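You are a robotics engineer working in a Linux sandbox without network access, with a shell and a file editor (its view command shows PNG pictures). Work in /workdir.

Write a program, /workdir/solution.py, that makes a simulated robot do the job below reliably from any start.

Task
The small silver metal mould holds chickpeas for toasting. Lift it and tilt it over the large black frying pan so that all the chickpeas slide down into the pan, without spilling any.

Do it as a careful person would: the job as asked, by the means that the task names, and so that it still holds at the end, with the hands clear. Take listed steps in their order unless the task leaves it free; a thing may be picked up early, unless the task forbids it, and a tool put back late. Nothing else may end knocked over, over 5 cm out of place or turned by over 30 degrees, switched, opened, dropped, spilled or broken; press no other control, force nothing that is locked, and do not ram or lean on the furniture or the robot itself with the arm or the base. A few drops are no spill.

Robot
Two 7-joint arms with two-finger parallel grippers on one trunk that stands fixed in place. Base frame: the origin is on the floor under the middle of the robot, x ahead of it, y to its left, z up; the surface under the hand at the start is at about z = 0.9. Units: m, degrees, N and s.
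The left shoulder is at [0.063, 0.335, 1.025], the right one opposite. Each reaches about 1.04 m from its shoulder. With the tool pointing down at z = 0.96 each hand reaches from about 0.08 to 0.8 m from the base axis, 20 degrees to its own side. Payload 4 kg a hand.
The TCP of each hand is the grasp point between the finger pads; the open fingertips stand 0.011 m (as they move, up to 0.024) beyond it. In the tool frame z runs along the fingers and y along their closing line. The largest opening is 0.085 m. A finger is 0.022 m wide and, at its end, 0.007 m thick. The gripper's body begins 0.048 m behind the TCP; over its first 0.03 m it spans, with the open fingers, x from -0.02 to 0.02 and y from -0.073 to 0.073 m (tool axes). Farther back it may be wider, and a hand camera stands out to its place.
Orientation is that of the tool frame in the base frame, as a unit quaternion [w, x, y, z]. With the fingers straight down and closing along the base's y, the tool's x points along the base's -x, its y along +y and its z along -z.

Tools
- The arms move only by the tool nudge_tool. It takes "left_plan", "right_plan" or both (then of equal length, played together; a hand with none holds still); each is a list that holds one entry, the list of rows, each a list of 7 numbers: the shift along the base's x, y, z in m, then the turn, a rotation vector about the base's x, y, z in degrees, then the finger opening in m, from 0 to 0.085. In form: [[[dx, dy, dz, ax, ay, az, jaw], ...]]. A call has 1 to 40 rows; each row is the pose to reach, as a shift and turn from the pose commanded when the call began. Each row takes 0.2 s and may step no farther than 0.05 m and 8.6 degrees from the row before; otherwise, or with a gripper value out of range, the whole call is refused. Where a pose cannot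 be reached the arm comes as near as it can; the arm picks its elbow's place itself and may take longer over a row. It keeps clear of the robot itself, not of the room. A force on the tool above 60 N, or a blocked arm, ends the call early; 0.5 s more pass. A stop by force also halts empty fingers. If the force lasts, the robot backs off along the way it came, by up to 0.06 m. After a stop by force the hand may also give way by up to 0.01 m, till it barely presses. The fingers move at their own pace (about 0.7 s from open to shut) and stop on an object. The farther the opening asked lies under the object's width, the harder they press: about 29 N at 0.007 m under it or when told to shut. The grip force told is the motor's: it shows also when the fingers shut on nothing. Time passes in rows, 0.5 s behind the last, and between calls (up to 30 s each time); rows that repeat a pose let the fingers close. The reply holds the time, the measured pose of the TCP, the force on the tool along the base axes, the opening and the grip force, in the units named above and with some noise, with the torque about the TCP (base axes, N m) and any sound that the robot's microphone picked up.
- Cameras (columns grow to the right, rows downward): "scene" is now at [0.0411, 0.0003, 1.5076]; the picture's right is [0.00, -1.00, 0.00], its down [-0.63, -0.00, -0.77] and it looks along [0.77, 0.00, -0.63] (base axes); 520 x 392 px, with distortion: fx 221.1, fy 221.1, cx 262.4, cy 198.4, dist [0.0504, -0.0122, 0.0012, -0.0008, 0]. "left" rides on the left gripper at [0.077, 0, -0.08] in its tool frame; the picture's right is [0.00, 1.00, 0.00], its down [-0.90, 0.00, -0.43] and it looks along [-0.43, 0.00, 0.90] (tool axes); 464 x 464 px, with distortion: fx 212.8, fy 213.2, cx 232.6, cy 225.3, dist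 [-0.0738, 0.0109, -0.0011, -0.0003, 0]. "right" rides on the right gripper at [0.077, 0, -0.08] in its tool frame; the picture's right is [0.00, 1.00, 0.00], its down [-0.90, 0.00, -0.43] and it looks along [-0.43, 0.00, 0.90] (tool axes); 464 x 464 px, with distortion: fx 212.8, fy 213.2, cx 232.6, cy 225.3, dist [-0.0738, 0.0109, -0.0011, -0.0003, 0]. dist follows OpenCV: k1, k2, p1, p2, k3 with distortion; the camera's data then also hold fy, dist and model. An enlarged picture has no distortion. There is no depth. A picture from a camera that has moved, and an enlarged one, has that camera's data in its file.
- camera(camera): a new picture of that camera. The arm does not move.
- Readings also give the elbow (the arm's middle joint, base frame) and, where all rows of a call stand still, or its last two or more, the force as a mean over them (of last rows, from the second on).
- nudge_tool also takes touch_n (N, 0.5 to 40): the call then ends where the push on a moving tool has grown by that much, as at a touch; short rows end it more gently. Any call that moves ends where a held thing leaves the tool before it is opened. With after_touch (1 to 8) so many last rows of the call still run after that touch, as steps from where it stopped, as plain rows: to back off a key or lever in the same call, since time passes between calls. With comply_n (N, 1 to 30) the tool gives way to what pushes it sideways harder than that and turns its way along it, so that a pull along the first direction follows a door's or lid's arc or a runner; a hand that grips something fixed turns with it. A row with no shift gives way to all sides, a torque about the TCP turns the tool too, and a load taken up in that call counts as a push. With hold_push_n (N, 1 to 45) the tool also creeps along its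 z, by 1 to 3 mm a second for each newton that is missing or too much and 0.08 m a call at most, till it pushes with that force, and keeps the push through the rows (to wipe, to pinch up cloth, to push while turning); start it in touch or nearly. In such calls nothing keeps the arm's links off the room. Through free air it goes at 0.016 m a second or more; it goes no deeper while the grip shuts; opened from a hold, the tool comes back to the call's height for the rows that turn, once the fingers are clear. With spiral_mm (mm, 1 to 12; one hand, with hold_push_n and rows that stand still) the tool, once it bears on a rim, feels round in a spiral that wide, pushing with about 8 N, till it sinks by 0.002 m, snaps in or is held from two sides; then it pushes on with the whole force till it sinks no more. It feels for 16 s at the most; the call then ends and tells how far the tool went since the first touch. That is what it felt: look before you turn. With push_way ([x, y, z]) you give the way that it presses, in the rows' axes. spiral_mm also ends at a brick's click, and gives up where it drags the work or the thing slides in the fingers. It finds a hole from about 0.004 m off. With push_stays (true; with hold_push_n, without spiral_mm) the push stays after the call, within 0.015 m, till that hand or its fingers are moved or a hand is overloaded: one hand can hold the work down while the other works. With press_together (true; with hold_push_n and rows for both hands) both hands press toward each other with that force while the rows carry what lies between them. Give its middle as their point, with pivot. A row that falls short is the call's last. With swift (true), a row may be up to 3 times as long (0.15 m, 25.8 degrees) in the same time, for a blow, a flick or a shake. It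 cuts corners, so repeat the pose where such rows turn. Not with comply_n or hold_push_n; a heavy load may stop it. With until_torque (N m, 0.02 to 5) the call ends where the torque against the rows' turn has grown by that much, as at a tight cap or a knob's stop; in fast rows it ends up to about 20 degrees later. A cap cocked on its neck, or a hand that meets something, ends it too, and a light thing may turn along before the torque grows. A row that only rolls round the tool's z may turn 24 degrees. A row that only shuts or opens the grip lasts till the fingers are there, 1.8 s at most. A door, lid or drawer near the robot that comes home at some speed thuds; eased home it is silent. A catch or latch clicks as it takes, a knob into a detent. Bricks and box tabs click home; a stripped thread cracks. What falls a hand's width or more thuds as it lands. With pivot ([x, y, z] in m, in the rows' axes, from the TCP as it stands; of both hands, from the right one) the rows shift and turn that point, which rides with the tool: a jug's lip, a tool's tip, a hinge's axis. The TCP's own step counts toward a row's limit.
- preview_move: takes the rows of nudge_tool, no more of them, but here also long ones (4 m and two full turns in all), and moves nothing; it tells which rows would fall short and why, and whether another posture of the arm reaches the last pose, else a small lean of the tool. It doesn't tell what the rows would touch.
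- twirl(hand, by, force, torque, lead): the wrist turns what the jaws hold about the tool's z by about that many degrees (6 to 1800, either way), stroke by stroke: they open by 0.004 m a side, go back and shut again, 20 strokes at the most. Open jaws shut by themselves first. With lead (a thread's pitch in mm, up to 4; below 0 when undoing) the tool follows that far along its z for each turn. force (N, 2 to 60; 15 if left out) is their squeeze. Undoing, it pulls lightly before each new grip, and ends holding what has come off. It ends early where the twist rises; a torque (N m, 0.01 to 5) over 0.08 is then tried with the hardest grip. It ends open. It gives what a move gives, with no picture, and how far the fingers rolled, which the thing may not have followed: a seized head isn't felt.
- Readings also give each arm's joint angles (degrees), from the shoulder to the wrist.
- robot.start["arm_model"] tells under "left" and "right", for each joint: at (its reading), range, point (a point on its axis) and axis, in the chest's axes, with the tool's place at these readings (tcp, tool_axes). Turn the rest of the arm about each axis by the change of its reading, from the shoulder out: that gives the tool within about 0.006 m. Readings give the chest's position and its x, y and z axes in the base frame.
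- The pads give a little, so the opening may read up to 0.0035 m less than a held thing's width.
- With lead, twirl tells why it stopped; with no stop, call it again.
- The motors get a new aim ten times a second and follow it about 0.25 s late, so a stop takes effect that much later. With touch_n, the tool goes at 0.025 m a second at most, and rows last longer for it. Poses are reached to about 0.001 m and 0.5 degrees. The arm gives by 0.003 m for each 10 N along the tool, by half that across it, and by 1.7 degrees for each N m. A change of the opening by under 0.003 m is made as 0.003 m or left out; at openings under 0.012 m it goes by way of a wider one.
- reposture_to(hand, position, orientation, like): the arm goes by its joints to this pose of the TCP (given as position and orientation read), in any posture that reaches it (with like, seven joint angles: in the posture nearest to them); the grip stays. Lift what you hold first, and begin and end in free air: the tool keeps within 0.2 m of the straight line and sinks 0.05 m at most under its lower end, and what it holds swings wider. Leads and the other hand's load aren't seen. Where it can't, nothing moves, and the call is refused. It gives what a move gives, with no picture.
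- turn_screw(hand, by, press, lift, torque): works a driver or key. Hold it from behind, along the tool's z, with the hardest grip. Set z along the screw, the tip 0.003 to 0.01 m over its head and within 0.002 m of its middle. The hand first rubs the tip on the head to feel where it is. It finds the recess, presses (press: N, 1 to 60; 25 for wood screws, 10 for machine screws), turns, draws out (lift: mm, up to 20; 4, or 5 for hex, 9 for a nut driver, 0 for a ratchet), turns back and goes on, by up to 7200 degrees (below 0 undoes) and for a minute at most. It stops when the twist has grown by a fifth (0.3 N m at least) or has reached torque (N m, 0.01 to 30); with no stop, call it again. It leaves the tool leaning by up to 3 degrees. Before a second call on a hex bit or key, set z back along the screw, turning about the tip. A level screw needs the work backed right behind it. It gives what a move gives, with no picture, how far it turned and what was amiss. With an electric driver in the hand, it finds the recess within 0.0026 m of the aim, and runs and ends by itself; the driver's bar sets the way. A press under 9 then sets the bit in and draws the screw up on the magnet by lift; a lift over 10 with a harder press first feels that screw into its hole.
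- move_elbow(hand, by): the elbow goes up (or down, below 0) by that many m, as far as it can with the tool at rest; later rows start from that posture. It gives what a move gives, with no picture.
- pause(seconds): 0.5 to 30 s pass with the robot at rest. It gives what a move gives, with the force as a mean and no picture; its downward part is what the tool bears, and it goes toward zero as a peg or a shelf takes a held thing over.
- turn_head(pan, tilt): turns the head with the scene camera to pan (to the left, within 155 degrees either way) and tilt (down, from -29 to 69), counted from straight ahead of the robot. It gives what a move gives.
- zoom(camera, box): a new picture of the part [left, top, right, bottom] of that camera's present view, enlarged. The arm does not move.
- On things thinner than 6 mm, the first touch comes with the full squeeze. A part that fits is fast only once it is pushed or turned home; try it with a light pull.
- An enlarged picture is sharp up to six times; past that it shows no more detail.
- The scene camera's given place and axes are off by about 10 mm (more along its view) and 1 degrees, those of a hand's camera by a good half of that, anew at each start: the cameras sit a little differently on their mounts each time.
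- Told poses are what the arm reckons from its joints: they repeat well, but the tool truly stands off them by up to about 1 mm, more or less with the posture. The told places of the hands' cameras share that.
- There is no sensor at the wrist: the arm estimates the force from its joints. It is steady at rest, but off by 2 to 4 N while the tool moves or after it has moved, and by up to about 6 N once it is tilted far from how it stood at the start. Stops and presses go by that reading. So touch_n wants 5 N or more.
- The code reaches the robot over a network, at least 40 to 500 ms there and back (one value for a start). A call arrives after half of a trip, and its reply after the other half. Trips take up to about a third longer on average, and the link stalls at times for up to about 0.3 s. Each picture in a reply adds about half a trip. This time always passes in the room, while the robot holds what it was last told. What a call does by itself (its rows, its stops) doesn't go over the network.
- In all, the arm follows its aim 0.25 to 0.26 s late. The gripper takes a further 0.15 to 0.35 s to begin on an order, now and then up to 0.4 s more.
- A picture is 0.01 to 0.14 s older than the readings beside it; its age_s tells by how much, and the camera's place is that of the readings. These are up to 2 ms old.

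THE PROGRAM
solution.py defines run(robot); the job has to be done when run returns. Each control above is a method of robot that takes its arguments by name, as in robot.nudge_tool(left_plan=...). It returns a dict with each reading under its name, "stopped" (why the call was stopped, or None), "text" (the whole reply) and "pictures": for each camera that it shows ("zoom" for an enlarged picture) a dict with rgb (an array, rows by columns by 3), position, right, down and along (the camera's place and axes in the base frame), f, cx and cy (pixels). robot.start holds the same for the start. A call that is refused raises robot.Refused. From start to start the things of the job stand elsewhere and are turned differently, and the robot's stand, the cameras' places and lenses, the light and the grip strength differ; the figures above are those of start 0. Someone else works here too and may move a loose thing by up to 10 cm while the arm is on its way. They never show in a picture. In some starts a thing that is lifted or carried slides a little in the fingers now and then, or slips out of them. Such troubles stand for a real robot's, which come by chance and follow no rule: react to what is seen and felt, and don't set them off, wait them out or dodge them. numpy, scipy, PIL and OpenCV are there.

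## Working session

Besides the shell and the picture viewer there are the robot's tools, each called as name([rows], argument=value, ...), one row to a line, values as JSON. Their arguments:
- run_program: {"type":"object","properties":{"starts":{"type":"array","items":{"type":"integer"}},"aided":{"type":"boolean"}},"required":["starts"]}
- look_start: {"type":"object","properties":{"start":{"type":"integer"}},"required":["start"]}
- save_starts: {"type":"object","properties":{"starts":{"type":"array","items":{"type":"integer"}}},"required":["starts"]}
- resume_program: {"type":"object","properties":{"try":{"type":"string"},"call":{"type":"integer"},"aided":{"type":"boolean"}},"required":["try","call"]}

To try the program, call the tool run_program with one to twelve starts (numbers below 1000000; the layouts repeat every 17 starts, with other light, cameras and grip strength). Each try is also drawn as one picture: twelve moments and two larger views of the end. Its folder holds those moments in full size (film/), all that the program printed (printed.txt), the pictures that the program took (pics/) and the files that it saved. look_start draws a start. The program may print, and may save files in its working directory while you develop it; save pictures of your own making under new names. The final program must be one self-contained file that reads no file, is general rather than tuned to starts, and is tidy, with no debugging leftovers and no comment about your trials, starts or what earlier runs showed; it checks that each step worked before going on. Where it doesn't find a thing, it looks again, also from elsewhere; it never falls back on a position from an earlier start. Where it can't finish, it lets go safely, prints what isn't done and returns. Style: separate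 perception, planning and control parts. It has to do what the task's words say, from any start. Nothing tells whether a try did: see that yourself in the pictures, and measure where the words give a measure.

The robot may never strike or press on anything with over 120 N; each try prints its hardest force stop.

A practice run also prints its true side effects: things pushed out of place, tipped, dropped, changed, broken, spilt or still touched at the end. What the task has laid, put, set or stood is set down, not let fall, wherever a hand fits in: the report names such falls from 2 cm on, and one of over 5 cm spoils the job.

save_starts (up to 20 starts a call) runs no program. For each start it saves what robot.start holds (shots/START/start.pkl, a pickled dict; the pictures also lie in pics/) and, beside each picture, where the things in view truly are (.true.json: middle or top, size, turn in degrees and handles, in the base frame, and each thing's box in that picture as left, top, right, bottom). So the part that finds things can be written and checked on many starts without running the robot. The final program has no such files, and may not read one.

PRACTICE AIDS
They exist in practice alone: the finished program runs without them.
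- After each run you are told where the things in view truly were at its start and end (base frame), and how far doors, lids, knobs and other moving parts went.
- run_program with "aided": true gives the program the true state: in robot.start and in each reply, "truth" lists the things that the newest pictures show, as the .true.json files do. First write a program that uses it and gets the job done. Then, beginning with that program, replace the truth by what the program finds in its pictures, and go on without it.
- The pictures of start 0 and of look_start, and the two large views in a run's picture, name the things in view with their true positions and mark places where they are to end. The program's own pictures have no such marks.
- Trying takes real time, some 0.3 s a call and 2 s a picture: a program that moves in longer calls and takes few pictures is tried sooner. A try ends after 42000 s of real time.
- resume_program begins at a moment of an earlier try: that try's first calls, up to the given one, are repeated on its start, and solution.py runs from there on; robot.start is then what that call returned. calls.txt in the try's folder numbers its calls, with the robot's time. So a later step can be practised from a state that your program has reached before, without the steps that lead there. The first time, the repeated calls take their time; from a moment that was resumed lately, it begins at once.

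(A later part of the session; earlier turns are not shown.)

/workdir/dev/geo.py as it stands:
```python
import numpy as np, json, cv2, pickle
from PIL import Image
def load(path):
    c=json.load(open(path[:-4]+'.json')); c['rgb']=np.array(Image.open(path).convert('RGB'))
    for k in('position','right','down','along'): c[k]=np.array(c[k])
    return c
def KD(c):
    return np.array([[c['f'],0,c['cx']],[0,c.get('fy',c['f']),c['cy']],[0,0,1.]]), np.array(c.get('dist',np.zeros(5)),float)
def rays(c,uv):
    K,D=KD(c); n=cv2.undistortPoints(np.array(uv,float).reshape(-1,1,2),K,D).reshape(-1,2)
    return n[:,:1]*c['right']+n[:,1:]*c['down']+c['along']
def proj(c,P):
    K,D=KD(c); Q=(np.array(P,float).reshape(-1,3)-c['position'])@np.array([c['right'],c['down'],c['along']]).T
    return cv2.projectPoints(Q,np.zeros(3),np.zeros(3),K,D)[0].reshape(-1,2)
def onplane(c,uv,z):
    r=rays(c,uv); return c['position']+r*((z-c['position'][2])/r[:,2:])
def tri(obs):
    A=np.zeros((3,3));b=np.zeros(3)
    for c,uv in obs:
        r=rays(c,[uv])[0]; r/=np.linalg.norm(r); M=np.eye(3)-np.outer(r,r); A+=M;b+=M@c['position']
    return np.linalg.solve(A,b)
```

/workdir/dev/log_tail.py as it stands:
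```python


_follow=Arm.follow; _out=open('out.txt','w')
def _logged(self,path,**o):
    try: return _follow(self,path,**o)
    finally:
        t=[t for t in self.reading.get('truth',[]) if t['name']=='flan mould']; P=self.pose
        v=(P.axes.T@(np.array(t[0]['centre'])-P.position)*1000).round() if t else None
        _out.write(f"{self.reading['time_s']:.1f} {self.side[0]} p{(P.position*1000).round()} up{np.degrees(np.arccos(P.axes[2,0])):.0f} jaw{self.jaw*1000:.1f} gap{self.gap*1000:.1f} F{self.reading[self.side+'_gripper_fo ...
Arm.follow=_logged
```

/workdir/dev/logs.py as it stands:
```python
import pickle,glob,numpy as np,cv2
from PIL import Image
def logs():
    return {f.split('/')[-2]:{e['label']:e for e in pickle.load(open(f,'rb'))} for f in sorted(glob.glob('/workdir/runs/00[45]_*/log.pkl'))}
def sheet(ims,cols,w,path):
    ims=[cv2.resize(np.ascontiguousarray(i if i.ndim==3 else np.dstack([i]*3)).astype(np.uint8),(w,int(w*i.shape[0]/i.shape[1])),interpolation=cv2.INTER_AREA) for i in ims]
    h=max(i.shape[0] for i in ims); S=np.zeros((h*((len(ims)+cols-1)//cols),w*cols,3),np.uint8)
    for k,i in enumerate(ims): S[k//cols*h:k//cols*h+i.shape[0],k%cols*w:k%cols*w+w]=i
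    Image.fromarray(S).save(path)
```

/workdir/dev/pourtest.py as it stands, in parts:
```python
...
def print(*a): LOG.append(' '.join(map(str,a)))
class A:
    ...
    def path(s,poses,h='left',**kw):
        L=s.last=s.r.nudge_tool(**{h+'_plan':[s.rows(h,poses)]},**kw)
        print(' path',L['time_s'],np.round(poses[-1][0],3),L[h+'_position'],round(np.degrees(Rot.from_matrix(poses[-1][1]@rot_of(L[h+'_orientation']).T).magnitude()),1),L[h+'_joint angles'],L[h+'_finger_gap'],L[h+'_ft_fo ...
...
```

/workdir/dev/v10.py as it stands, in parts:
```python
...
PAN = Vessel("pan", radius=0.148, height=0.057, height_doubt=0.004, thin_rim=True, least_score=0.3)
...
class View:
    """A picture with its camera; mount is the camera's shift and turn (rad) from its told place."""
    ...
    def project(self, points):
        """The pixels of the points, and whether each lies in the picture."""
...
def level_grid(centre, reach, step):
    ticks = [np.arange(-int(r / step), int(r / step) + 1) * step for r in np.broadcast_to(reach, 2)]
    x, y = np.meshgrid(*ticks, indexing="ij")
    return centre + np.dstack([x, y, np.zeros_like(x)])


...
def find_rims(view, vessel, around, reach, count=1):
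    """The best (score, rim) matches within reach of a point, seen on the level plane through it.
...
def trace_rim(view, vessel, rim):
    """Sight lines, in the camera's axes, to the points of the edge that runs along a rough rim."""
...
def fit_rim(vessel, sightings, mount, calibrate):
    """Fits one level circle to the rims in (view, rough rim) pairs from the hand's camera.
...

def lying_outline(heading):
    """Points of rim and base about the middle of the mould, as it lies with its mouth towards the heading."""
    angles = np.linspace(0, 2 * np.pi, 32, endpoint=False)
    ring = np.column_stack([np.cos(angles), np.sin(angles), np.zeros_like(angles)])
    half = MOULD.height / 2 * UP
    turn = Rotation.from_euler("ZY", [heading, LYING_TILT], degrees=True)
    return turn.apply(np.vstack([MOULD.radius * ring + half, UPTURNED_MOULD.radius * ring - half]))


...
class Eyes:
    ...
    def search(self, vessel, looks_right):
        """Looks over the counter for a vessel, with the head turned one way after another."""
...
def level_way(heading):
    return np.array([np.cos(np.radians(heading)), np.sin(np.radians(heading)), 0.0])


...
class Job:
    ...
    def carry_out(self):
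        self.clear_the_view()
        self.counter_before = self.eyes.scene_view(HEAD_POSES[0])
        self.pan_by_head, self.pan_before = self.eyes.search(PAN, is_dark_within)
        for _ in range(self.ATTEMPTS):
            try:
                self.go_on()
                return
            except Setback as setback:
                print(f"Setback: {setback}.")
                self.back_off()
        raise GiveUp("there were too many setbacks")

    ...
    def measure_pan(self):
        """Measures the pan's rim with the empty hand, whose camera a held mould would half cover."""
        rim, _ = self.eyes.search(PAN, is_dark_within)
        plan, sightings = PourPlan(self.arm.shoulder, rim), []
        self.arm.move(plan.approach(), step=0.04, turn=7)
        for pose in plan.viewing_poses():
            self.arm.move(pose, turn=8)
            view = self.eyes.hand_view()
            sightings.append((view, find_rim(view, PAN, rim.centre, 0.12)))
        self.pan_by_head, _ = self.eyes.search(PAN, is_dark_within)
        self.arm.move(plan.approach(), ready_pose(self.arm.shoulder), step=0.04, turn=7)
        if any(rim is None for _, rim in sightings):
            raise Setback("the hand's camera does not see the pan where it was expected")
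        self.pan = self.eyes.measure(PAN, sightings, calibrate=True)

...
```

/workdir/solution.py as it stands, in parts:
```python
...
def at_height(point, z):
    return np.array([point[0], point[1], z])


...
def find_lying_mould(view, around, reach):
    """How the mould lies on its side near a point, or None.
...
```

View /tmp/b.png

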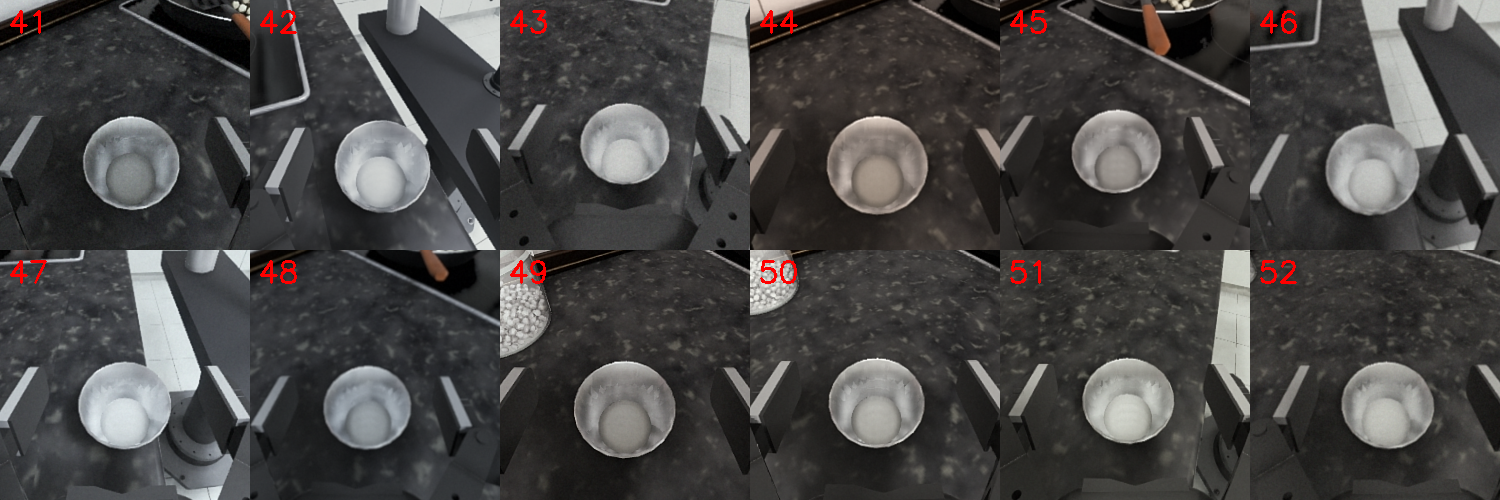

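View /workdir/runs/032_start41/film.png

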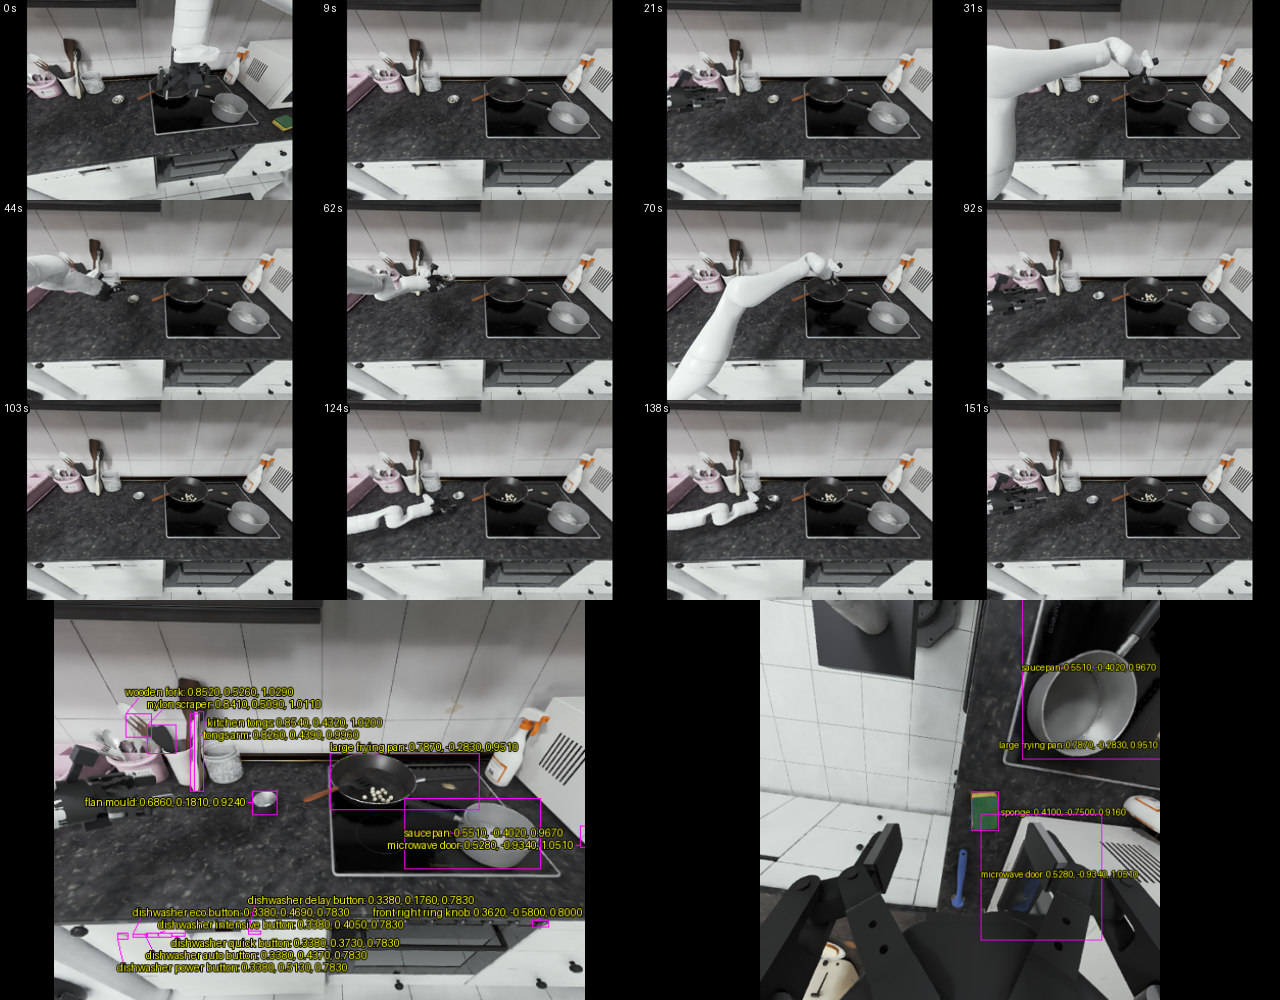

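```bash
cd /workdir/dev && cat > t19.py <<'E'
import sys,glob,cv2,numpy as np
sys.path.insert(0,'/workdir/dev'); sys.dont_write_bytecode=True
import v10 as S
from geo import load
from logs import sheet
d='../runs/032_start47/pics/'
ims=[]
for n in (20,41,46,49,54):
    sc=S.View(load(d+'%03d_scene.png'%n)); z=S.View(load(d+'%03d_zoom.png'%(n+1)))
    mid=np.array([*S.WORK_AREA_MIDDLE,S.COUNTER_Z+S.PAN.height])
    c=S.find_rims(sc,S.PAN,mid,S.WORK_AREA_REACH,3)
    s,r=S.find_rims(z,S.PAN,c[0][1].centre,S.PAN.radius/2)[0]
    print(n,[(round(a,2),(b.centre*1000).round().tolist()) for a,b in c],'zoom',round(s,2),(r.centre*1000).round(),round(r.radius,4))
    im=z.rgb.astype(np.uint8).copy(); a=np.linspace(0,6.283,60)
    for p in z.project(r.centre+r.radius*np.c_[np.cos(a),np.sin(a),0*a])[0]: cv2.circle(im,tuple(int(x) for x in p),1,(255,0,0),-1)
    ims.append(im)
sheet(ims,3,520,'/tmp/a.png')
E
python t19.py
```

```text
20 [(0.58, [818.0, -256.0, 957.0]), (0.42, [778.0, -506.0, 957.0]), (0.4, [834.0, 57.0, 957.0])] zoom 0.56 [ 818. -256.  957.] 0.1524
41 [(0.63, [821.0, -262.0, 957.0]), (0.41, [778.0, -506.0, 957.0]), (0.4, [828.0, 57.0, 957.0])] zoom 0.67 [ 818. -259.  957.] 0.1524
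46 [(0.56, [818.0, -256.0, 957.0]), (0.41, [778.0, -506.0, 957.0]), (0.38, [538.0, -545.0, 957.0])] zoom 0.54 [ 821. -246.  957.] 0.1569
49 [(0.63, [818.0, -256.0, 957.0]), (0.4, [778.0, -506.0, 957.0]), (0.37, [433.0, 122.0, 957.0])] zoom 0.54 [ 818. -253.  957.] 0.1524
54 [(0.55, [818.0, -256.0, 957.0]), (0.41, [778.0, -506.0, 957.0]), (0.37, [525.0, -575.0, 957.0])] zoom 0.5 [ 814. -253.  957.] 0.1524
```

View /tmp/a.png

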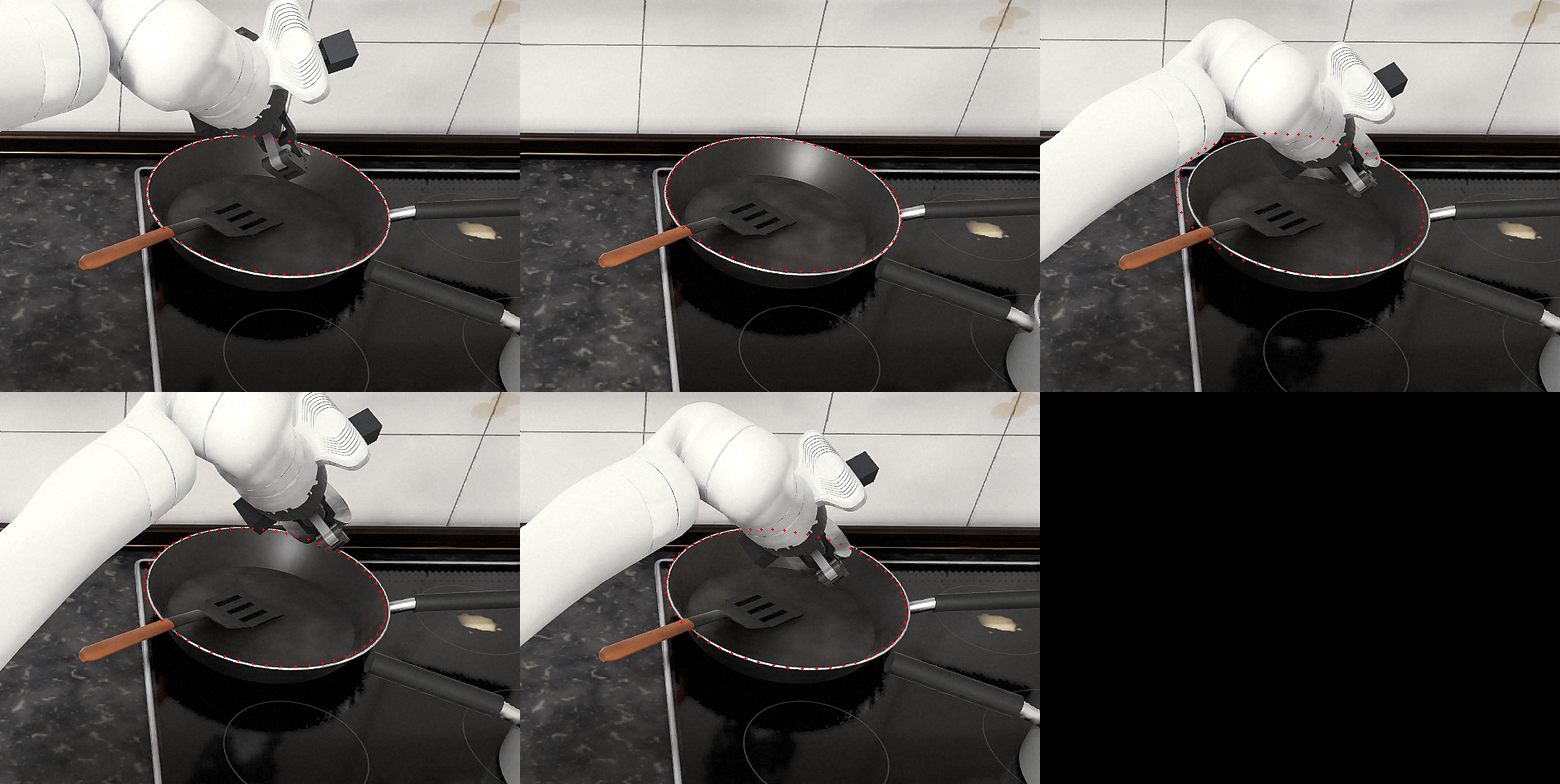

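```bash
cd /workdir/dev && cat > t20.py <<'E'
import sys,glob,cv2,numpy as np,re
sys.path.insert(0,'/workdir/dev'); sys.dont_write_bytecode=True
import v10 as S
from geo import load
from multiprocessing import Pool
def one(d):
    R=[];F=[];G=[];A=[]
    for f in sorted(glob.glob(d+'/pics/*_zoom.png')):
        v=S.View(load(f)); ray=v.axes[2]+((v.size/2-v.middle)/v.focal)@v.axes[:2]; c=v.position+ray*(.957-v.position[2])/ray[2]
        if c[1]>-.05: continue
        s,r=S.find_rims(v,S.PAN,c,S.PAN.radius/2)[0]
        if s<.3: continue
        q,_,a=S.fit_rim(S.PAN,[(v,r)],np.zeros(6),False)
        q2,_,a=S.fit_rim(S.PAN,[(v,q)],np.zeros(6),False)
        R.append(r.centre);F.append(q.centre);G.append(q2.centre);A.append(a)
    sp=lambda P:np.max(np.linalg.norm(np.array(P)[:,None]-np.array(P),axis=-1))*1000
    return f"{d[8:]} n{len(R)} rough {sp(R):.1f} fit {sp(F):.1f} twice {sp(G):.1f} agree {min(A):.2f}"
if __name__=='__main__':
    with Pool(4) as p: print('\n'.join(p.map(one,sys.argv[1:])))
E
python t20.py ../runs/032_start* ../runs/030_start* ../runs/020_start*
```

```text
032_start41 n6 rough 6.5 fit 0.2 twice 0.2 agree 0.93
032_start42 n6 rough 4.9 fit 0.6 twice 0.6 agree 0.90
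032_start43 n6 rough 4.8 fit 0.6 twice 0.8 agree 0.81
032_start44 n6 rough 4.8 fit 0.4 twice 0.3 agree 0.94
032_start45 n6 rough 6.6 fit 9.7 twice 13.0 agree 0.48
032_start46 n6 rough 5.5 fit 1.1 twice 0.9 agree 0.83
032_start47 n8 rough 7.6 fit 1.2 twice 1.0 agree 0.72
032_start48 n6 rough 3.5 fit 0.7 twice 0.7 agree 0.90
032_start49 n6 rough 5.7 fit 0.3 twice 0.6 agree 0.89
032_start50 n6 rough 5.1 fit 0.8 twice 1.0 agree 0.86
032_start51 n6 rough 4.1 fit 0.3 twice 0.4 agree 0.94
032_start52 n6 rough 7.4 fit 4.1 twice 4.2 agree 0.43
030_start10 n6 rough 8.0 fit 4.2 twice 3.1 agree 0.59
030_start11 n6 rough 4.4 fit 1.0 twice 1.4 agree 0.78
030_start14 n6 rough 4.1 fit 0.2 twice 0.3 agree 0.93
030_start16 n6 rough 4.7 fit 1.1 twice 0.7 agree 0.83
030_start2 n6 rough 6.9 fit 0.4 twice 0.2 agree 0.88
030_start5 n6 rough 4.7 fit 0.8 twice 0.5 agree 0.95
030_start6 n6 rough 4.7 fit 0.7 twice 0.5 agree 0.92
030_start8 n6 rough 5.1 fit 0.7 twice 0.5 agree 0.91
020_start29 n2 rough 2.5 fit 0.2 twice 0.3 agree 0.96
020_start30 n2 rough 0.0 fit 0.0 twice 0.0 agree 0.88
020_start31 n2 rough 3.6 fit 0.0 twice 0.1 agree 0.98
020_start32 n2 rough 2.2 fit 0.2 twice 0.1 agree 0.97
020_start33 n7 rough 411.3 fit 408.4 twice 409.0 agree 0.23
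020_start34 n2 rough 0.0 fit 0.0 twice 0.0 agree 0.92
020_start35 n2 rough 2.1 fit 0.3 twice 0.3 agree 0.90
020_start36 n7 rough 439.2 fit 443.9 twice 446.6 agree 0.22
020_start37 n2 rough 0.4 fit 0.4 twice 0.4 agree 0.61
020_start38 n2 rough 3.3 fit 0.1 twice 0.1 agree 0.68
020_start39 n2 rough 10.4 fit 2.1 twice 0.2 agree 0.83
020_start40 n2 rough 0.0 fit 0.1 twice 0.0 agree 0.92
```

```bash
cd /workdir/dev && cat > t21.py <<'E'
import sys,glob,cv2,numpy as np
sys.path.insert(0,'/workdir/dev'); sys.dont_write_bytecode=True
import v10 as S
from geo import load
from logs import sheet
ims=[]
for d in sys.argv[1:]:
  for f in sorted(glob.glob(d+'/pics/*_zoom.png')):
    v=S.View(load(f)); ray=v.axes[2]+((v.size/2-v.middle)/v.focal)@v.axes[:2]; c=v.position+ray*(.957-v.position[2])/ray[2]
    if c[1]>-.05: continue
    s,r=S.find_rims(v,S.PAN,c,S.PAN.radius/2)[0]
    q,_,ag=S.fit_rim(S.PAN,[(v,r)],np.zeros(6),False)
    print(f[-12:],round(s,2),(r.centre*1000).round(),round(r.radius,4),(q.centre*1000).round(1),round(q.radius,4),round(ag,2))
    im=v.rgb.astype(np.uint8).copy()
    L=S.trace_rim(v,S.PAN,r)
    for p in v.project(v.position+L@v.axes)[0]: cv2.circle(im,tuple(int(x) for x in p),1,(255,0,0),-1)
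    ims.append(im[90:320,110:430])
sheet(ims,4,400,'/tmp/a.png')
E
python t21.py ../runs/032_start45 ../runs/032_start52
```

```text
007_zoom.png 0.69 [ 861. -205.  957.] 0.1613 [ 852.4 -203.4  962.7] 0.1581 0.53
013_zoom.png 0.69 [ 861. -205.  957.] 0.1613 [ 852.7 -203.5  962.7] 0.158 0.54
021_zoom.png 0.66 [ 858. -207.  957.] 0.1613 [ 849.9 -202.6  962.7] 0.1581 0.5
046_zoom.png 0.69 [ 861. -205.  957.] 0.1613 [ 852.6 -203.4  962.7] 0.158 0.52
051_zoom.png 0.6 [ 855. -203.  957.] 0.1569 [ 843.7 -200.   961.4] 0.156 0.66
070_zoom.png 0.65 [ 858. -209.  957.] 0.1613 [ 852.5 -203.4  962.6] 0.158 0.52
007_zoom.png 0.72 [ 819. -115.  957.] 0.1524 [ 816.3 -118.7  959. ] 0.1514 0.5
013_zoom.png 0.72 [ 819. -118.  957.] 0.1524 [ 815.2 -119.2  958.8] 0.1509 0.52
021_zoom.png 0.63 [ 819. -115.  957.] 0.1524 [ 815.7 -119.2  958.8] 0.151 0.53
046_zoom.png 0.72 [ 819. -118.  957.] 0.1524 [ 815.4 -119.2  958.8] 0.151 0.49
051_zoom.png 0.6 [ 818. -119.  957.] 0.148 [ 812.8 -120.1  958.2] 0.15 0.73
070_zoom.png 0.67 [ 816. -121.  957.] 0.1524 [ 816.5 -118.6  959.1] 0.1516 0.47
```

View /tmp/a.png

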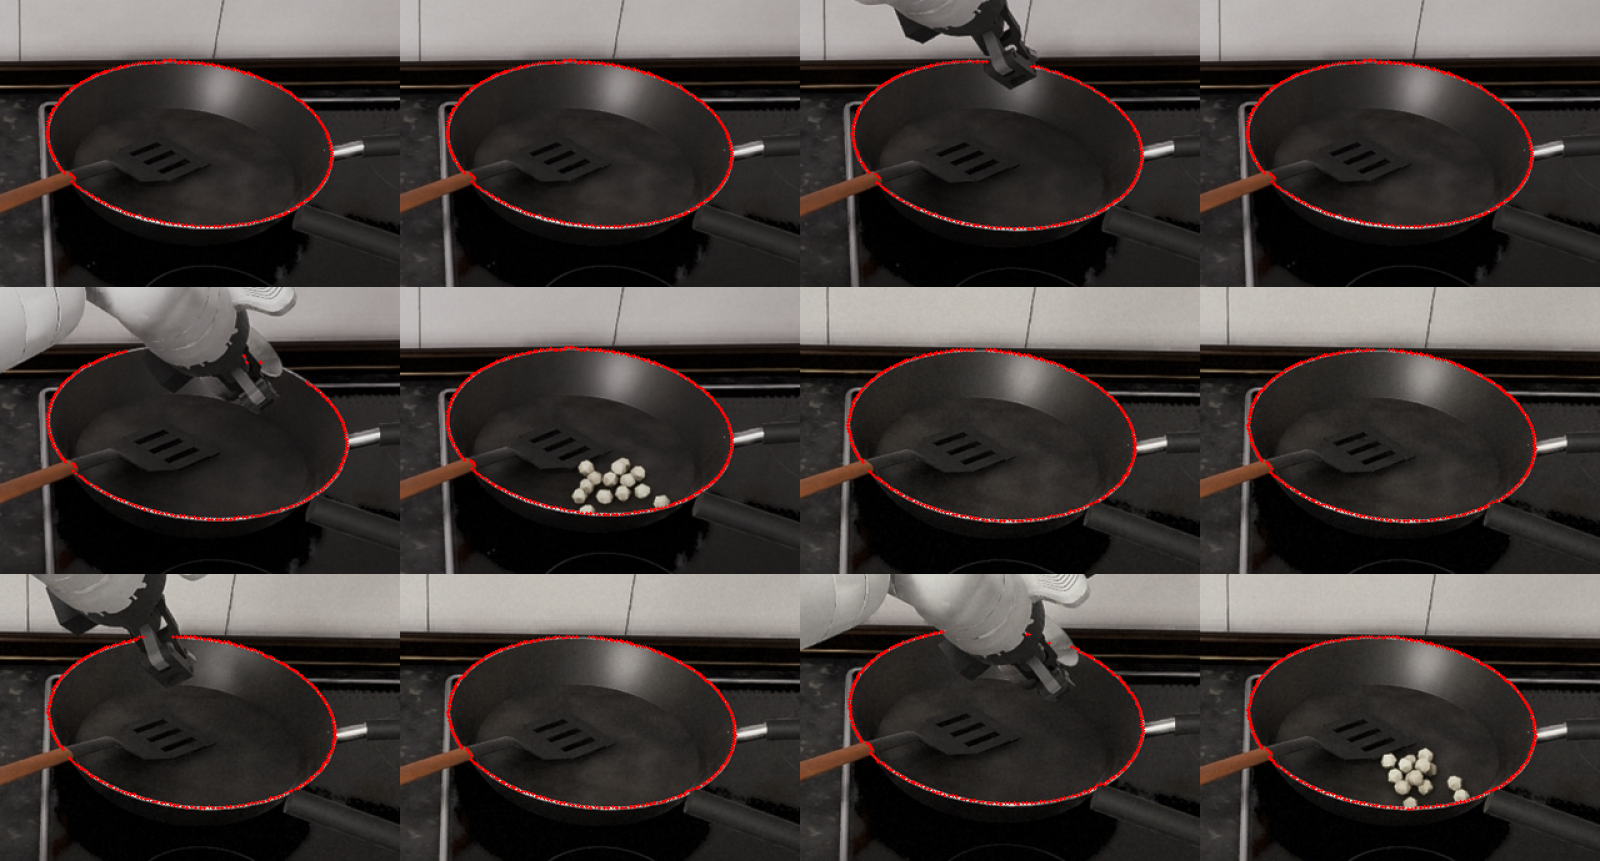

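```bash
cd /workdir; cp dev/v10.py dev/v11.py; python - <<'E'
s=open('dev/v11.py').read()
def rep(a,b):
    global s
    assert s.count(a)==1,a
    s=s.replace(a,b)
rep('''def lying_outline(heading):''','''def unmoved_share(before, after, vessel, rim):
    """The share of a rim's edge in one picture that a later one, from the same place, still shows there."""
    old, new = (trace_rim(view, vessel, rim) for view in (before, after))
    return np.mean(np.linalg.norm(old[:, None] - new, axis=-1).min(1, initial=np.inf) < 0.002)


def lying_outline(heading):''')
rep('''        self.pan_by_head, self.pan_before = self.eyes.search(PAN, is_dark_within)
''','''        _, self.pan_before = self.eyes.search(PAN, is_dark_within)
''')
rep('''        self.pan_by_head, _ = self.eyes.search(PAN, is_dark_within)
''','''        self.pan_by_head = self.eyes.search(PAN, is_dark_within)
''')
rep('''        rim, _ = self.eyes.search(PAN, is_dark_within)
        shift = rim.centre - self.pan_by_head.centre
        if np.linalg.norm(shift) < 0.01:
            return False
        self.pan, self.pan_by_head = self.pan._replace(centre=self.pan.centre + shift), rim
        return True
''','''        old_rim, old_view = self.pan_by_head
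        rim, view = self.eyes.search(PAN, is_dark_within)
        if unmoved_share(old_view, view, PAN, old_rim) > 0.35:
            return False
        self.pan = self.pan._replace(centre=self.pan.centre + rim.centre - old_rim.centre)
        self.pan_by_head = rim, view
        return True
''')
open('dev/v11.py','w').write(s)
E
cd dev; cat > t22.py <<'E'
import sys,glob,cv2,numpy as np,re,copy
sys.path.insert(0,'/workdir/dev'); sys.dont_write_bytecode=True
import v11 as S
from geo import load
from multiprocessing import Pool
def one(d):
    V=[]
    for f in sorted(glob.glob(d+'/pics/*_zoom.png')):
        v=S.View(load(f)); ray=v.axes[2]+((v.size/2-v.middle)/v.focal)@v.axes[:2]; c=v.position+ray*(.957-v.position[2])/ray[2]
        if c[1]>-.05: continue
        V.append((S.find_rims(v,S.PAN,c,S.PAN.radius/2)[0][1],v))
    r,v=V[2]
    still=[round(S.unmoved_share(v,w,S.PAN,r),2) for _,w in V[3:-1]]
    moved=[]
    for m in (.005,.01,.02,.05,.1):
        sh=[]
        for a in range(0,360,45):
            w=copy.copy(V[3][1]); d3=m*S.level_way(a)
            # the picture as it would be with everything on the rim's plane shifted
            P=S.level_grid(r.centre,.15,.1).reshape(-1,3)
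            H,_=cv2.findHomography(w.project(P)[0],w.project(P+d3)[0])
            w.rgb=cv2.warpPerspective(w.rgb,H,tuple(int(x) for x in w.size),borderMode=cv2.BORDER_REPLICATE)
            sh.append(S.unmoved_share(v,w,S.PAN,r))
        moved.append(round(max(sh),2))
    return f"{d[8:]} still {[float(x) for x in still]} moved {[float(x) for x in moved]}"
if __name__=='__main__':
    with Pool(4) as p: print('\n'.join(p.map(one,sys.argv[1:])))
E
python t22.py ../runs/032_start* ../runs/030_start* ../runs/031_start*
```

```text
032_start41 still [0.98, 0.88] moved [0.32, 0.17, 0.14, 0.09, 0.08]
032_start42 still [0.95, 0.85] moved [0.31, 0.18, 0.18, 0.08, 0.14]
032_start43 still [0.98, 0.89] moved [0.32, 0.18, 0.11, 0.07, 0.11]
032_start44 still [0.96, 0.88] moved [0.32, 0.2, 0.11, 0.08, 0.08]
032_start45 still [0.96, 0.89] moved [0.34, 0.17, 0.11, 0.06, 0.1]
032_start46 still [0.95, 0.86] moved [0.38, 0.24, 0.14, 0.08, 0.12]
032_start47 still [0.96, 0.9, 0.93, 0.91] moved [0.35, 0.21, 0.17, 0.07, 0.1]
032_start48 still [0.97, 0.84] moved [0.34, 0.19, 0.11, 0.06, 0.08]
032_start49 still [0.92, 0.82] moved [0.38, 0.18, 0.14, 0.09, 0.09]
032_start50 still [0.99, 0.85] moved [0.33, 0.19, 0.11, 0.09, 0.09]
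032_start51 still [0.97, 0.85] moved [0.31, 0.17, 0.11, 0.11, 0.1]
032_start52 still [0.98, 0.86] moved [0.32, 0.25, 0.12, 0.08, 0.09]
030_start10 still [0.97, 0.85] moved [0.32, 0.2, 0.1, 0.1, 0.09]
030_start11 still [0.99, 0.87] moved [0.33, 0.16, 0.12, 0.07, 0.07]
030_start14 still [0.93, 0.83] moved [0.32, 0.23, 0.13, 0.09, 0.1]
030_start16 still [0.98, 0.83] moved [0.3, 0.17, 0.12, 0.09, 0.1]
030_start2 still [0.99, 0.86] moved [0.31, 0.18, 0.11, 0.07, 0.1]
030_start5 still [0.94, 0.87] moved [0.31, 0.17, 0.1, 0.06, 0.06]
030_start6 still [0.95, 0.84] moved [0.33, 0.19, 0.2, 0.09, 0.08]
030_start8 still [0.92, 0.81] moved [0.29, 0.17, 0.17, 0.11, 0.15]
031_start0 still [0.99, 0.86] moved [0.31, 0.19, 0.11, 0.08, 0.09]
031_start12 still [1.0, 0.89] moved [0.35, 0.18, 0.11, 0.07, 0.09]
031_start3 still [0.97, 0.88] moved [0.35, 0.2, 0.12, 0.08, 0.1]
031_start7 still [0.94, 0.85] moved [0.37, 0.17, 0.15, 0.09, 0.09]
```

```bash
cd /workdir; sed -i 's/old_rim) > 0.35:/old_rim) > 0.5:/' dev/v11.py; cat > dev/fake_tail.py <<'E'

_us=unmoved_share; _n=[0]
def unmoved_share(*a):
    _n[0]+=1; v=_us(*a); print('share',round(v,2))
    return 0 if _n[0]==2 else v
E
sed -e 's/^MODES=.*/MODES=[(35,90,.985),(45,60,.98)]/' dev/tip_tail.py > dev/tip_tail2.py; cat dev/v11.py dev/log_tail.py dev/tip_tail2.py dev/fake_tail.py > solution.py
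```

```text
(no output)
```

run_program(starts=[1,4,13], aided=true)

```text
start 1: the program ran to its end; ended at 177 s after 101 calls; force stops 0; side effects: none; picture: runs/033_start1/film.png
truly, at the start (base frame, m): flan mould middle [0.481, 0.423, 0.924], turned 116.0 degrees; large frying pan middle [0.787, -0.233, 0.951], turned -98.0 degrees; oven function knob middle [0.362, -0.173, 0.8], turned to 0.0 degrees (shut 0.0, open 180.0); oven temperature knob middle [0.362, -0.243, 0.8], turned to 0.0 degrees (shut 0.0, open 275.0); saucepan middle [0.551, -0.352, 0.967], turned 75.0 degrees
truly, at the end (base frame, m): flan mould middle [0.479, 0.423, 0.924], turned -173.0 degrees; large frying pan middle [0.787, -0.233, 0.951], turned -98.0 degrees; sponge middle [0.41, -0.7, 0.916]; microwave door middle [0.528, -0.884, 1.051], turned to 0.0 degrees (shut 0.0, open 100.0); saucepan middle [0.551, -0.352, 0.967], turned 75.0 degrees; tongs arm middle [0.826, 0.489, 0.996], turned to 0.2 degrees (shut 0.0, open 18.0); dishwasher quick button middle [0.338, 0.423, 0.783], slid to -0.0 (shut 0.0, open 0.002); dishwasher delay button middle [0.338, 0.226, 0.783], slid to -0.0 (shut 0.0, open 0.002); front right ring knob middle [0.362, -0.53, 0.8], turned to 0.0 degrees (shut 0.0, open 240.0); dishwasher intensive button middle [0.338, 0.455, 0.783], slid to -0.0 (shut 0.0, open 0.002); kitchen tongs middle [0.854, 0.482, 1.02], turned 167.0 degrees; dishwasher half load button middle [0.338, 0.189, 0.783], slid to -0.0 (shut 0.0, open 0.002); dishwasher auto button middle [0.338, 0.487, 0.783], slid to -0.0 (shut 0.0, open 0.002); back right ring knob middle [0.362, -0.461, 0.8], turned to 0.0 degrees (shut 0.0, open 240.0); dishwasher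 eco button middle [0.338, 0.519, 0.783], slid to -0.0 (shut 0.0, open 0.002); nylon scraper middle [0.841, 0.56, 1.011], turned 73.0 degrees
truly, parts that move: oven function knob turns from 0 (shut) to 180 (open) degrees: 0 at the start, 0 to 0 on the way, 0 at the end; oven temperature knob turns from 0 (shut) to 275 (open) degrees: 0 at the start, 0 to 0 on the way, 0 at the end; microwave door turns from 0 (shut) to 100 (open) degrees: 0 at the start, 0 to 0 on the way, 0 at the end; front right ring knob turns from 0 (shut) to 240 (open) degrees: 0 at the start, 0 to 0 on the way, 0 at the end; back right ring knob turns from 0 (shut) to 240 (open) degrees: 0 at the start, 0 to 0 on the way, 0 at the end; tongs arm turns from 0 (shut) to 18 (open) degrees: 0.2 at the start, 0.2 to 0.2 on the way, 0.2 at the end; dishwasher quick button slides from 0 (shut) to 2 (open) mm: -0 at the start, -0 to -0 on the way, -0 at the end; dishwasher delay button slides from 0 (shut) to 2 (open) mm: -0 at the start, -0 to -0 on the way, -0 at the end
share 0.99
share 0.87
Setback: the pan is not where it was expected.
share 0.97
share 0.99
harness 45 60 0.98
Setback: harness.
The mould is empty and the chickpeas lie in the pan.

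start 4: the program ran to its end; ended at 293 s after 120 calls; force stops 0; side effects: none; picture: runs/033_start4/film.png
truly, at the start (base frame, m): flan mould middle [0.492, -0.028, 0.924], turned -156.0 degrees; large frying pan middle [0.787, -0.333, 0.951], turned -98.0 degrees; oven function knob middle [0.362, -0.273, 0.8], turned to 0.0 degrees (shut 0.0, open 180.0); dishwasher half load button middle [0.338, 0.089, 0.783], slid to -0.0 (shut 0.0, open 0.002); dishwasher delay button middle [0.338, 0.126, 0.783], slid to -0.0 (shut 0.0, open 0.002); oven temperature knob middle [0.362, -0.343, 0.8], turned to 0.0 degrees (shut 0.0, open 275.0); dishwasher start button middle [0.338, -0.009, 0.783], slid to -0.0 (shut 0.0, open 0.002); saucepan middle [0.551, -0.452, 0.967], turned 75.0 degrees
truly, at the end (base frame, m): flan mould middle [0.492, -0.027, 0.924], turned 25.0 degrees; large frying pan middle [0.787, -0.333, 0.951], turned -98.0 degrees; saucepan middle [0.551, -0.452, 0.967], turned 75.0 degrees; tongs arm middle [0.826, 0.389, 0.996], turned to 0.2 degrees (shut 0.0, open 18.0); kitchen tongs middle [0.854, 0.382, 1.02], turned 167.0 degrees; dishwasher quick button middle [0.338, 0.323, 0.783], slid to -0.0 (shut 0.0, open 0.002); dishwasher intensive button middle [0.338, 0.355, 0.783], slid to -0.0 (shut 0.0, open 0.002); dishwasher auto button middle [0.338, 0.387, 0.783], slid to -0.0 (shut 0.0, open 0.002); dishwasher eco button middle [0.338, 0.419, 0.783], slid to -0.0 (shut 0.0, open 0.002); nylon scraper middle [0.841, 0.46, 1.011], turned 73.0 degrees; wooden fork middle [0.852, 0.476, 1.029], turned 88.0 degrees; dishwasher power button middle [0.338, 0.463, 0.783], slid to -0.0 (shut 0.0, open 0.002);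 back right ring knob middle [0.362, -0.561, 0.8], turned to 0.0 degrees (shut 0.0, open 240.0); sponge middle [0.41, -0.8, 0.916]; back left ring knob middle [0.362, -0.492, 0.8], turned to 0.0 degrees (shut 0.0, open 240.0); front right ring knob middle [0.362, -0.63, 0.8], turned to 0.0 degrees (shut 0.0, open 240.0)
truly, parts that move: oven function knob turns from 0 (shut) to 180 (open) degrees: 0 at the start, 0 to 0 on the way, 0 at the end; dishwasher half load button slides from 0 (shut) to 2 (open) mm: -0 at the start, -0 to -0 on the way, -0 at the end; dishwasher delay button slides from 0 (shut) to 2 (open) mm: -0 at the start, -0 to -0 on the way, -0 at the end; oven temperature knob turns from 0 (shut) to 275 (open) degrees: 0 at the start, 0 to 0 on the way, 0 at the end; dishwasher start button slides from 0 (shut) to 2 (open) mm: -0 at the start, -0 to -0 on the way, -0 at the end; back right ring knob turns from 0 (shut) to 240 (open) degrees: 0 at the start, 0 to 0 on the way, 0 at the end; back left ring knob turns from 0 (shut) to 240 (open) degrees: 0 at the start, 0 to 0 on the way, 0 at the end; front right ring knob turns from 0 (shut) to 240 (open) degrees: 0 at the start, 0 to 0 on the way, 0 at the end
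share 0.99
share 0.89
Setback: the pan is not where it was expected.
share 0.97
share 0.99
harness 35 90 0.985
Setback: harness.
lie [626. -58. 929.] 268 truth [([0.635, -0.042, 0.929], 82)]
The mould has fallen over; picking it up.
Setback: the left arm was stopped: stopped in row 9 (left hand): the force on the tool changed by as much as was asked; the commanded pose now lies on the row's line, as far along as the tool got.
lie [626. -58. 929.] 272 truth [([0.634, -0.042, 0.929], 82)]
The mould has fallen over; picking it up.
Setback: the left arm was stopped: stopped in row 9 (left hand): the force on the tool changed by as much as was asked; the commanded pose now lies on the row's line, as far along as the tool got.
lie [631. -53. 929.] 16 truth [([0.634, -0.042, 0.929], 82)]
The mould has fallen over; picking it up.
The mould is empty and the chickpeas lie in the pan.

start 13: the program ran to its end; ended at 117 s after 65 calls; force stops 0; side effects: none; picture: runs/033_start13/film.png
truly, at the start (base frame, m): flan mould middle [0.362, 0.253, 0.924], turned 85.0 degrees; large frying pan middle [0.787, -0.333, 0.951], turned -98.0 degrees; oven function knob middle [0.362, -0.273, 0.8], turned to 0.0 degrees (shut 0.0, open 180.0); dishwasher delay button middle [0.338, 0.126, 0.783], slid to -0.0 (shut 0.0, open 0.002); dishwasher half load button middle [0.338, 0.089, 0.783], slid to -0.0 (shut 0.0, open 0.002); oven temperature knob middle [0.362, -0.343, 0.8], turned to 0.0 degrees (shut 0.0, open 275.0)
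truly, at the end (base frame, m): flan mould middle [0.362, 0.257, 0.924], turned 86.0 degrees; large frying pan middle [0.787, -0.333, 0.951], turned -98.0 degrees; saucepan middle [0.551, -0.452, 0.967], turned 75.0 degrees; tongs arm middle [0.826, 0.389, 0.996], turned to 0.2 degrees (shut 0.0, open 18.0); sponge middle [0.41, -0.8, 0.916]; kitchen tongs middle [0.854, 0.382, 1.02], turned 167.0 degrees; dishwasher quick button middle [0.338, 0.323, 0.783], slid to -0.0 (shut 0.0, open 0.002); dishwasher intensive button middle [0.338, 0.355, 0.783], slid to -0.0 (shut 0.0, open 0.002); dishwasher auto button middle [0.338, 0.387, 0.783], slid to -0.0 (shut 0.0, open 0.002); dishwasher eco button middle [0.338, 0.419, 0.783], slid to -0.0 (shut 0.0, open 0.002); nylon scraper middle [0.841, 0.459, 1.011], turned 73.0 degrees; back right ring knob middle [0.362, -0.561, 0.8], turned to 0.0 degrees (shut 0.0, open 240.0); wooden fork middle [0.852, 0.476, 1.029], turned 88.0 degrees; dishwasher power button middle [0.338, 0.463, 0.783], slid to -0.0 (shut 0.0, open 0.002); back left ring knob middle [0.362, -0.492, 0.8], turned to 0.0 degrees (shut 0.0, open 240.0); front right ring knob middle [0.362, -0.63, 0.8], turned to 0.0 degrees (shut 0.0, open 240.0)
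truly, parts that move: oven function knob turns from 0 (shut) to 180 (open) degrees: 0 at the start, 0 to 0 on the way, 0 at the end; dishwasher delay button slides from 0 (shut) to 2 (open) mm: -0 at the start, -0 to -0 on the way, -0 at the end; dishwasher half load button slides from 0 (shut) to 2 (open) mm: -0 at the start, -0 to -0 on the way, -0 at the end; oven temperature knob turns from 0 (shut) to 275 (open) degrees: 0 at the start, 0 to 0 on the way, 0 at the end; back right ring knob turns from 0 (shut) to 240 (open) degrees: 0 at the start, 0 to 0 on the way, 0 at the end; back left ring knob turns from 0 (shut) to 240 (open) degrees: 0 at the start, 0 to 0 on the way, 0 at the end; front right ring knob turns from 0 (shut) to 240 (open) degrees: 0 at the start, 0 to 0 on the way, 0 at the end; front left ring knob turns from 0 (shut) to 240 (open) degrees: 0 at the start, 0 to 0 on the way, 0 at the end
share 0.99
share 0.88
Setback: the pan is not where it was expected.
share 0.88
share 0.89
harness 35 90 0.985
Setback: the left arm was stopped: stopped in row 15 (left hand): the arm was blocked (upper arm on something outside); the commanded pose is now the measured one.
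The mould is empty and the chickpeas lie in the pan.
```

```bash
cd /workdir; cp dev/v11.py solution.py; ls runs/033_start4/pics | grep 'left.png' | tr '\n' ' '; cd dev; cat > t23.py <<'E'
import sys,glob,cv2,numpy as np
sys.path.insert(0,'/workdir/dev'); sys.dont_write_bytecode=True
import v11 as S
from geo import load
from logs import sheet
ims=[]
for f in sorted(glob.glob('../runs/033_start4/pics/*_left.png'))[8:11]:
    v=S.View(load(f)); lie=S.find_lying_mould(v,S.at_height(v.position,S.LYING_Z),.07); print(f,v.position.round(3),lie)
    im=v.rgb.astype(np.uint8).copy()
    if lie:
        for p in v.project(lie.middle+S.lying_outline(lie.heading))[0]: cv2.circle(im,tuple(int(x) for x in p),1,(255,0,0),-1)
    ims.append(im)
sheet(ims,3,464,'/tmp/a.png')
E
python t23.py
```

```text
000_left.png 017_left.png 019_left.png 025_left.png 028_left.png 030_left.png 033_left.png 035_left.png 081_left.png 103_left.png 124_left.png 140_left.png ../runs/033_start4/pics/081_left.png [ 0.649 -0.026  1.14 ] Lie(middle=array([ 0.6254, -0.0586,  0.929 ]), heading=268)
../runs/033_start4/pics/103_left.png [ 0.649 -0.027  1.139] Lie(middle=array([ 0.6264, -0.0586,  0.929 ]), heading=268)
../runs/033_start4/pics/124_left.png [ 0.649 -0.025  1.14 ] Lie(middle=array([ 0.6294, -0.0537,  0.929 ]), heading=16)
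```

View /tmp/a.png

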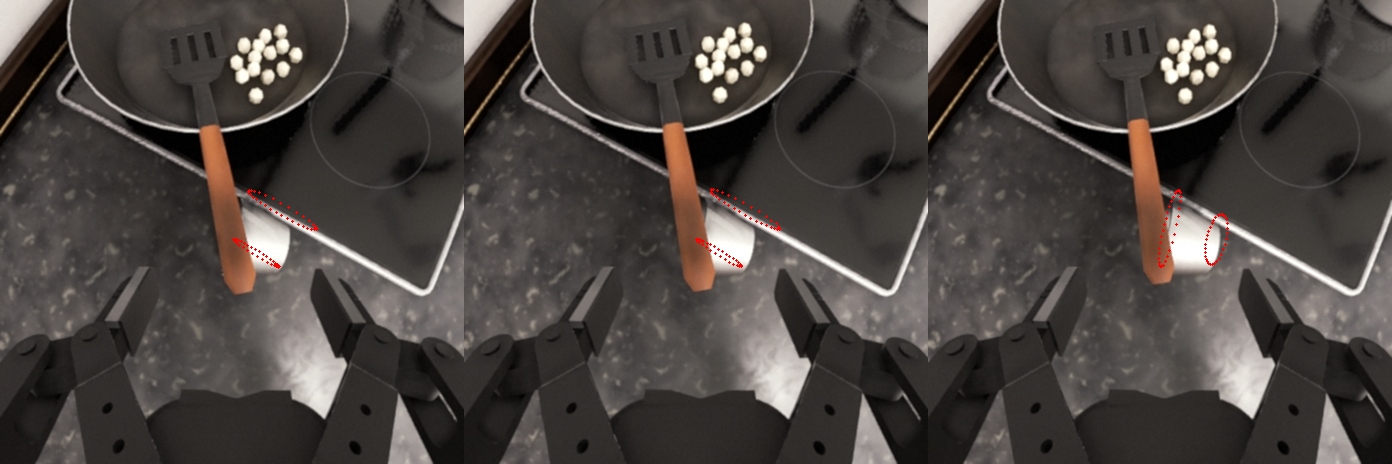

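```bash
cd /workdir; cmp dev/v11.py solution.py && grep -c -i -E 'debug|harness|truth|open\(' solution.py; awk 'length>120' solution.py | wc -l
```

```text
0
0
```

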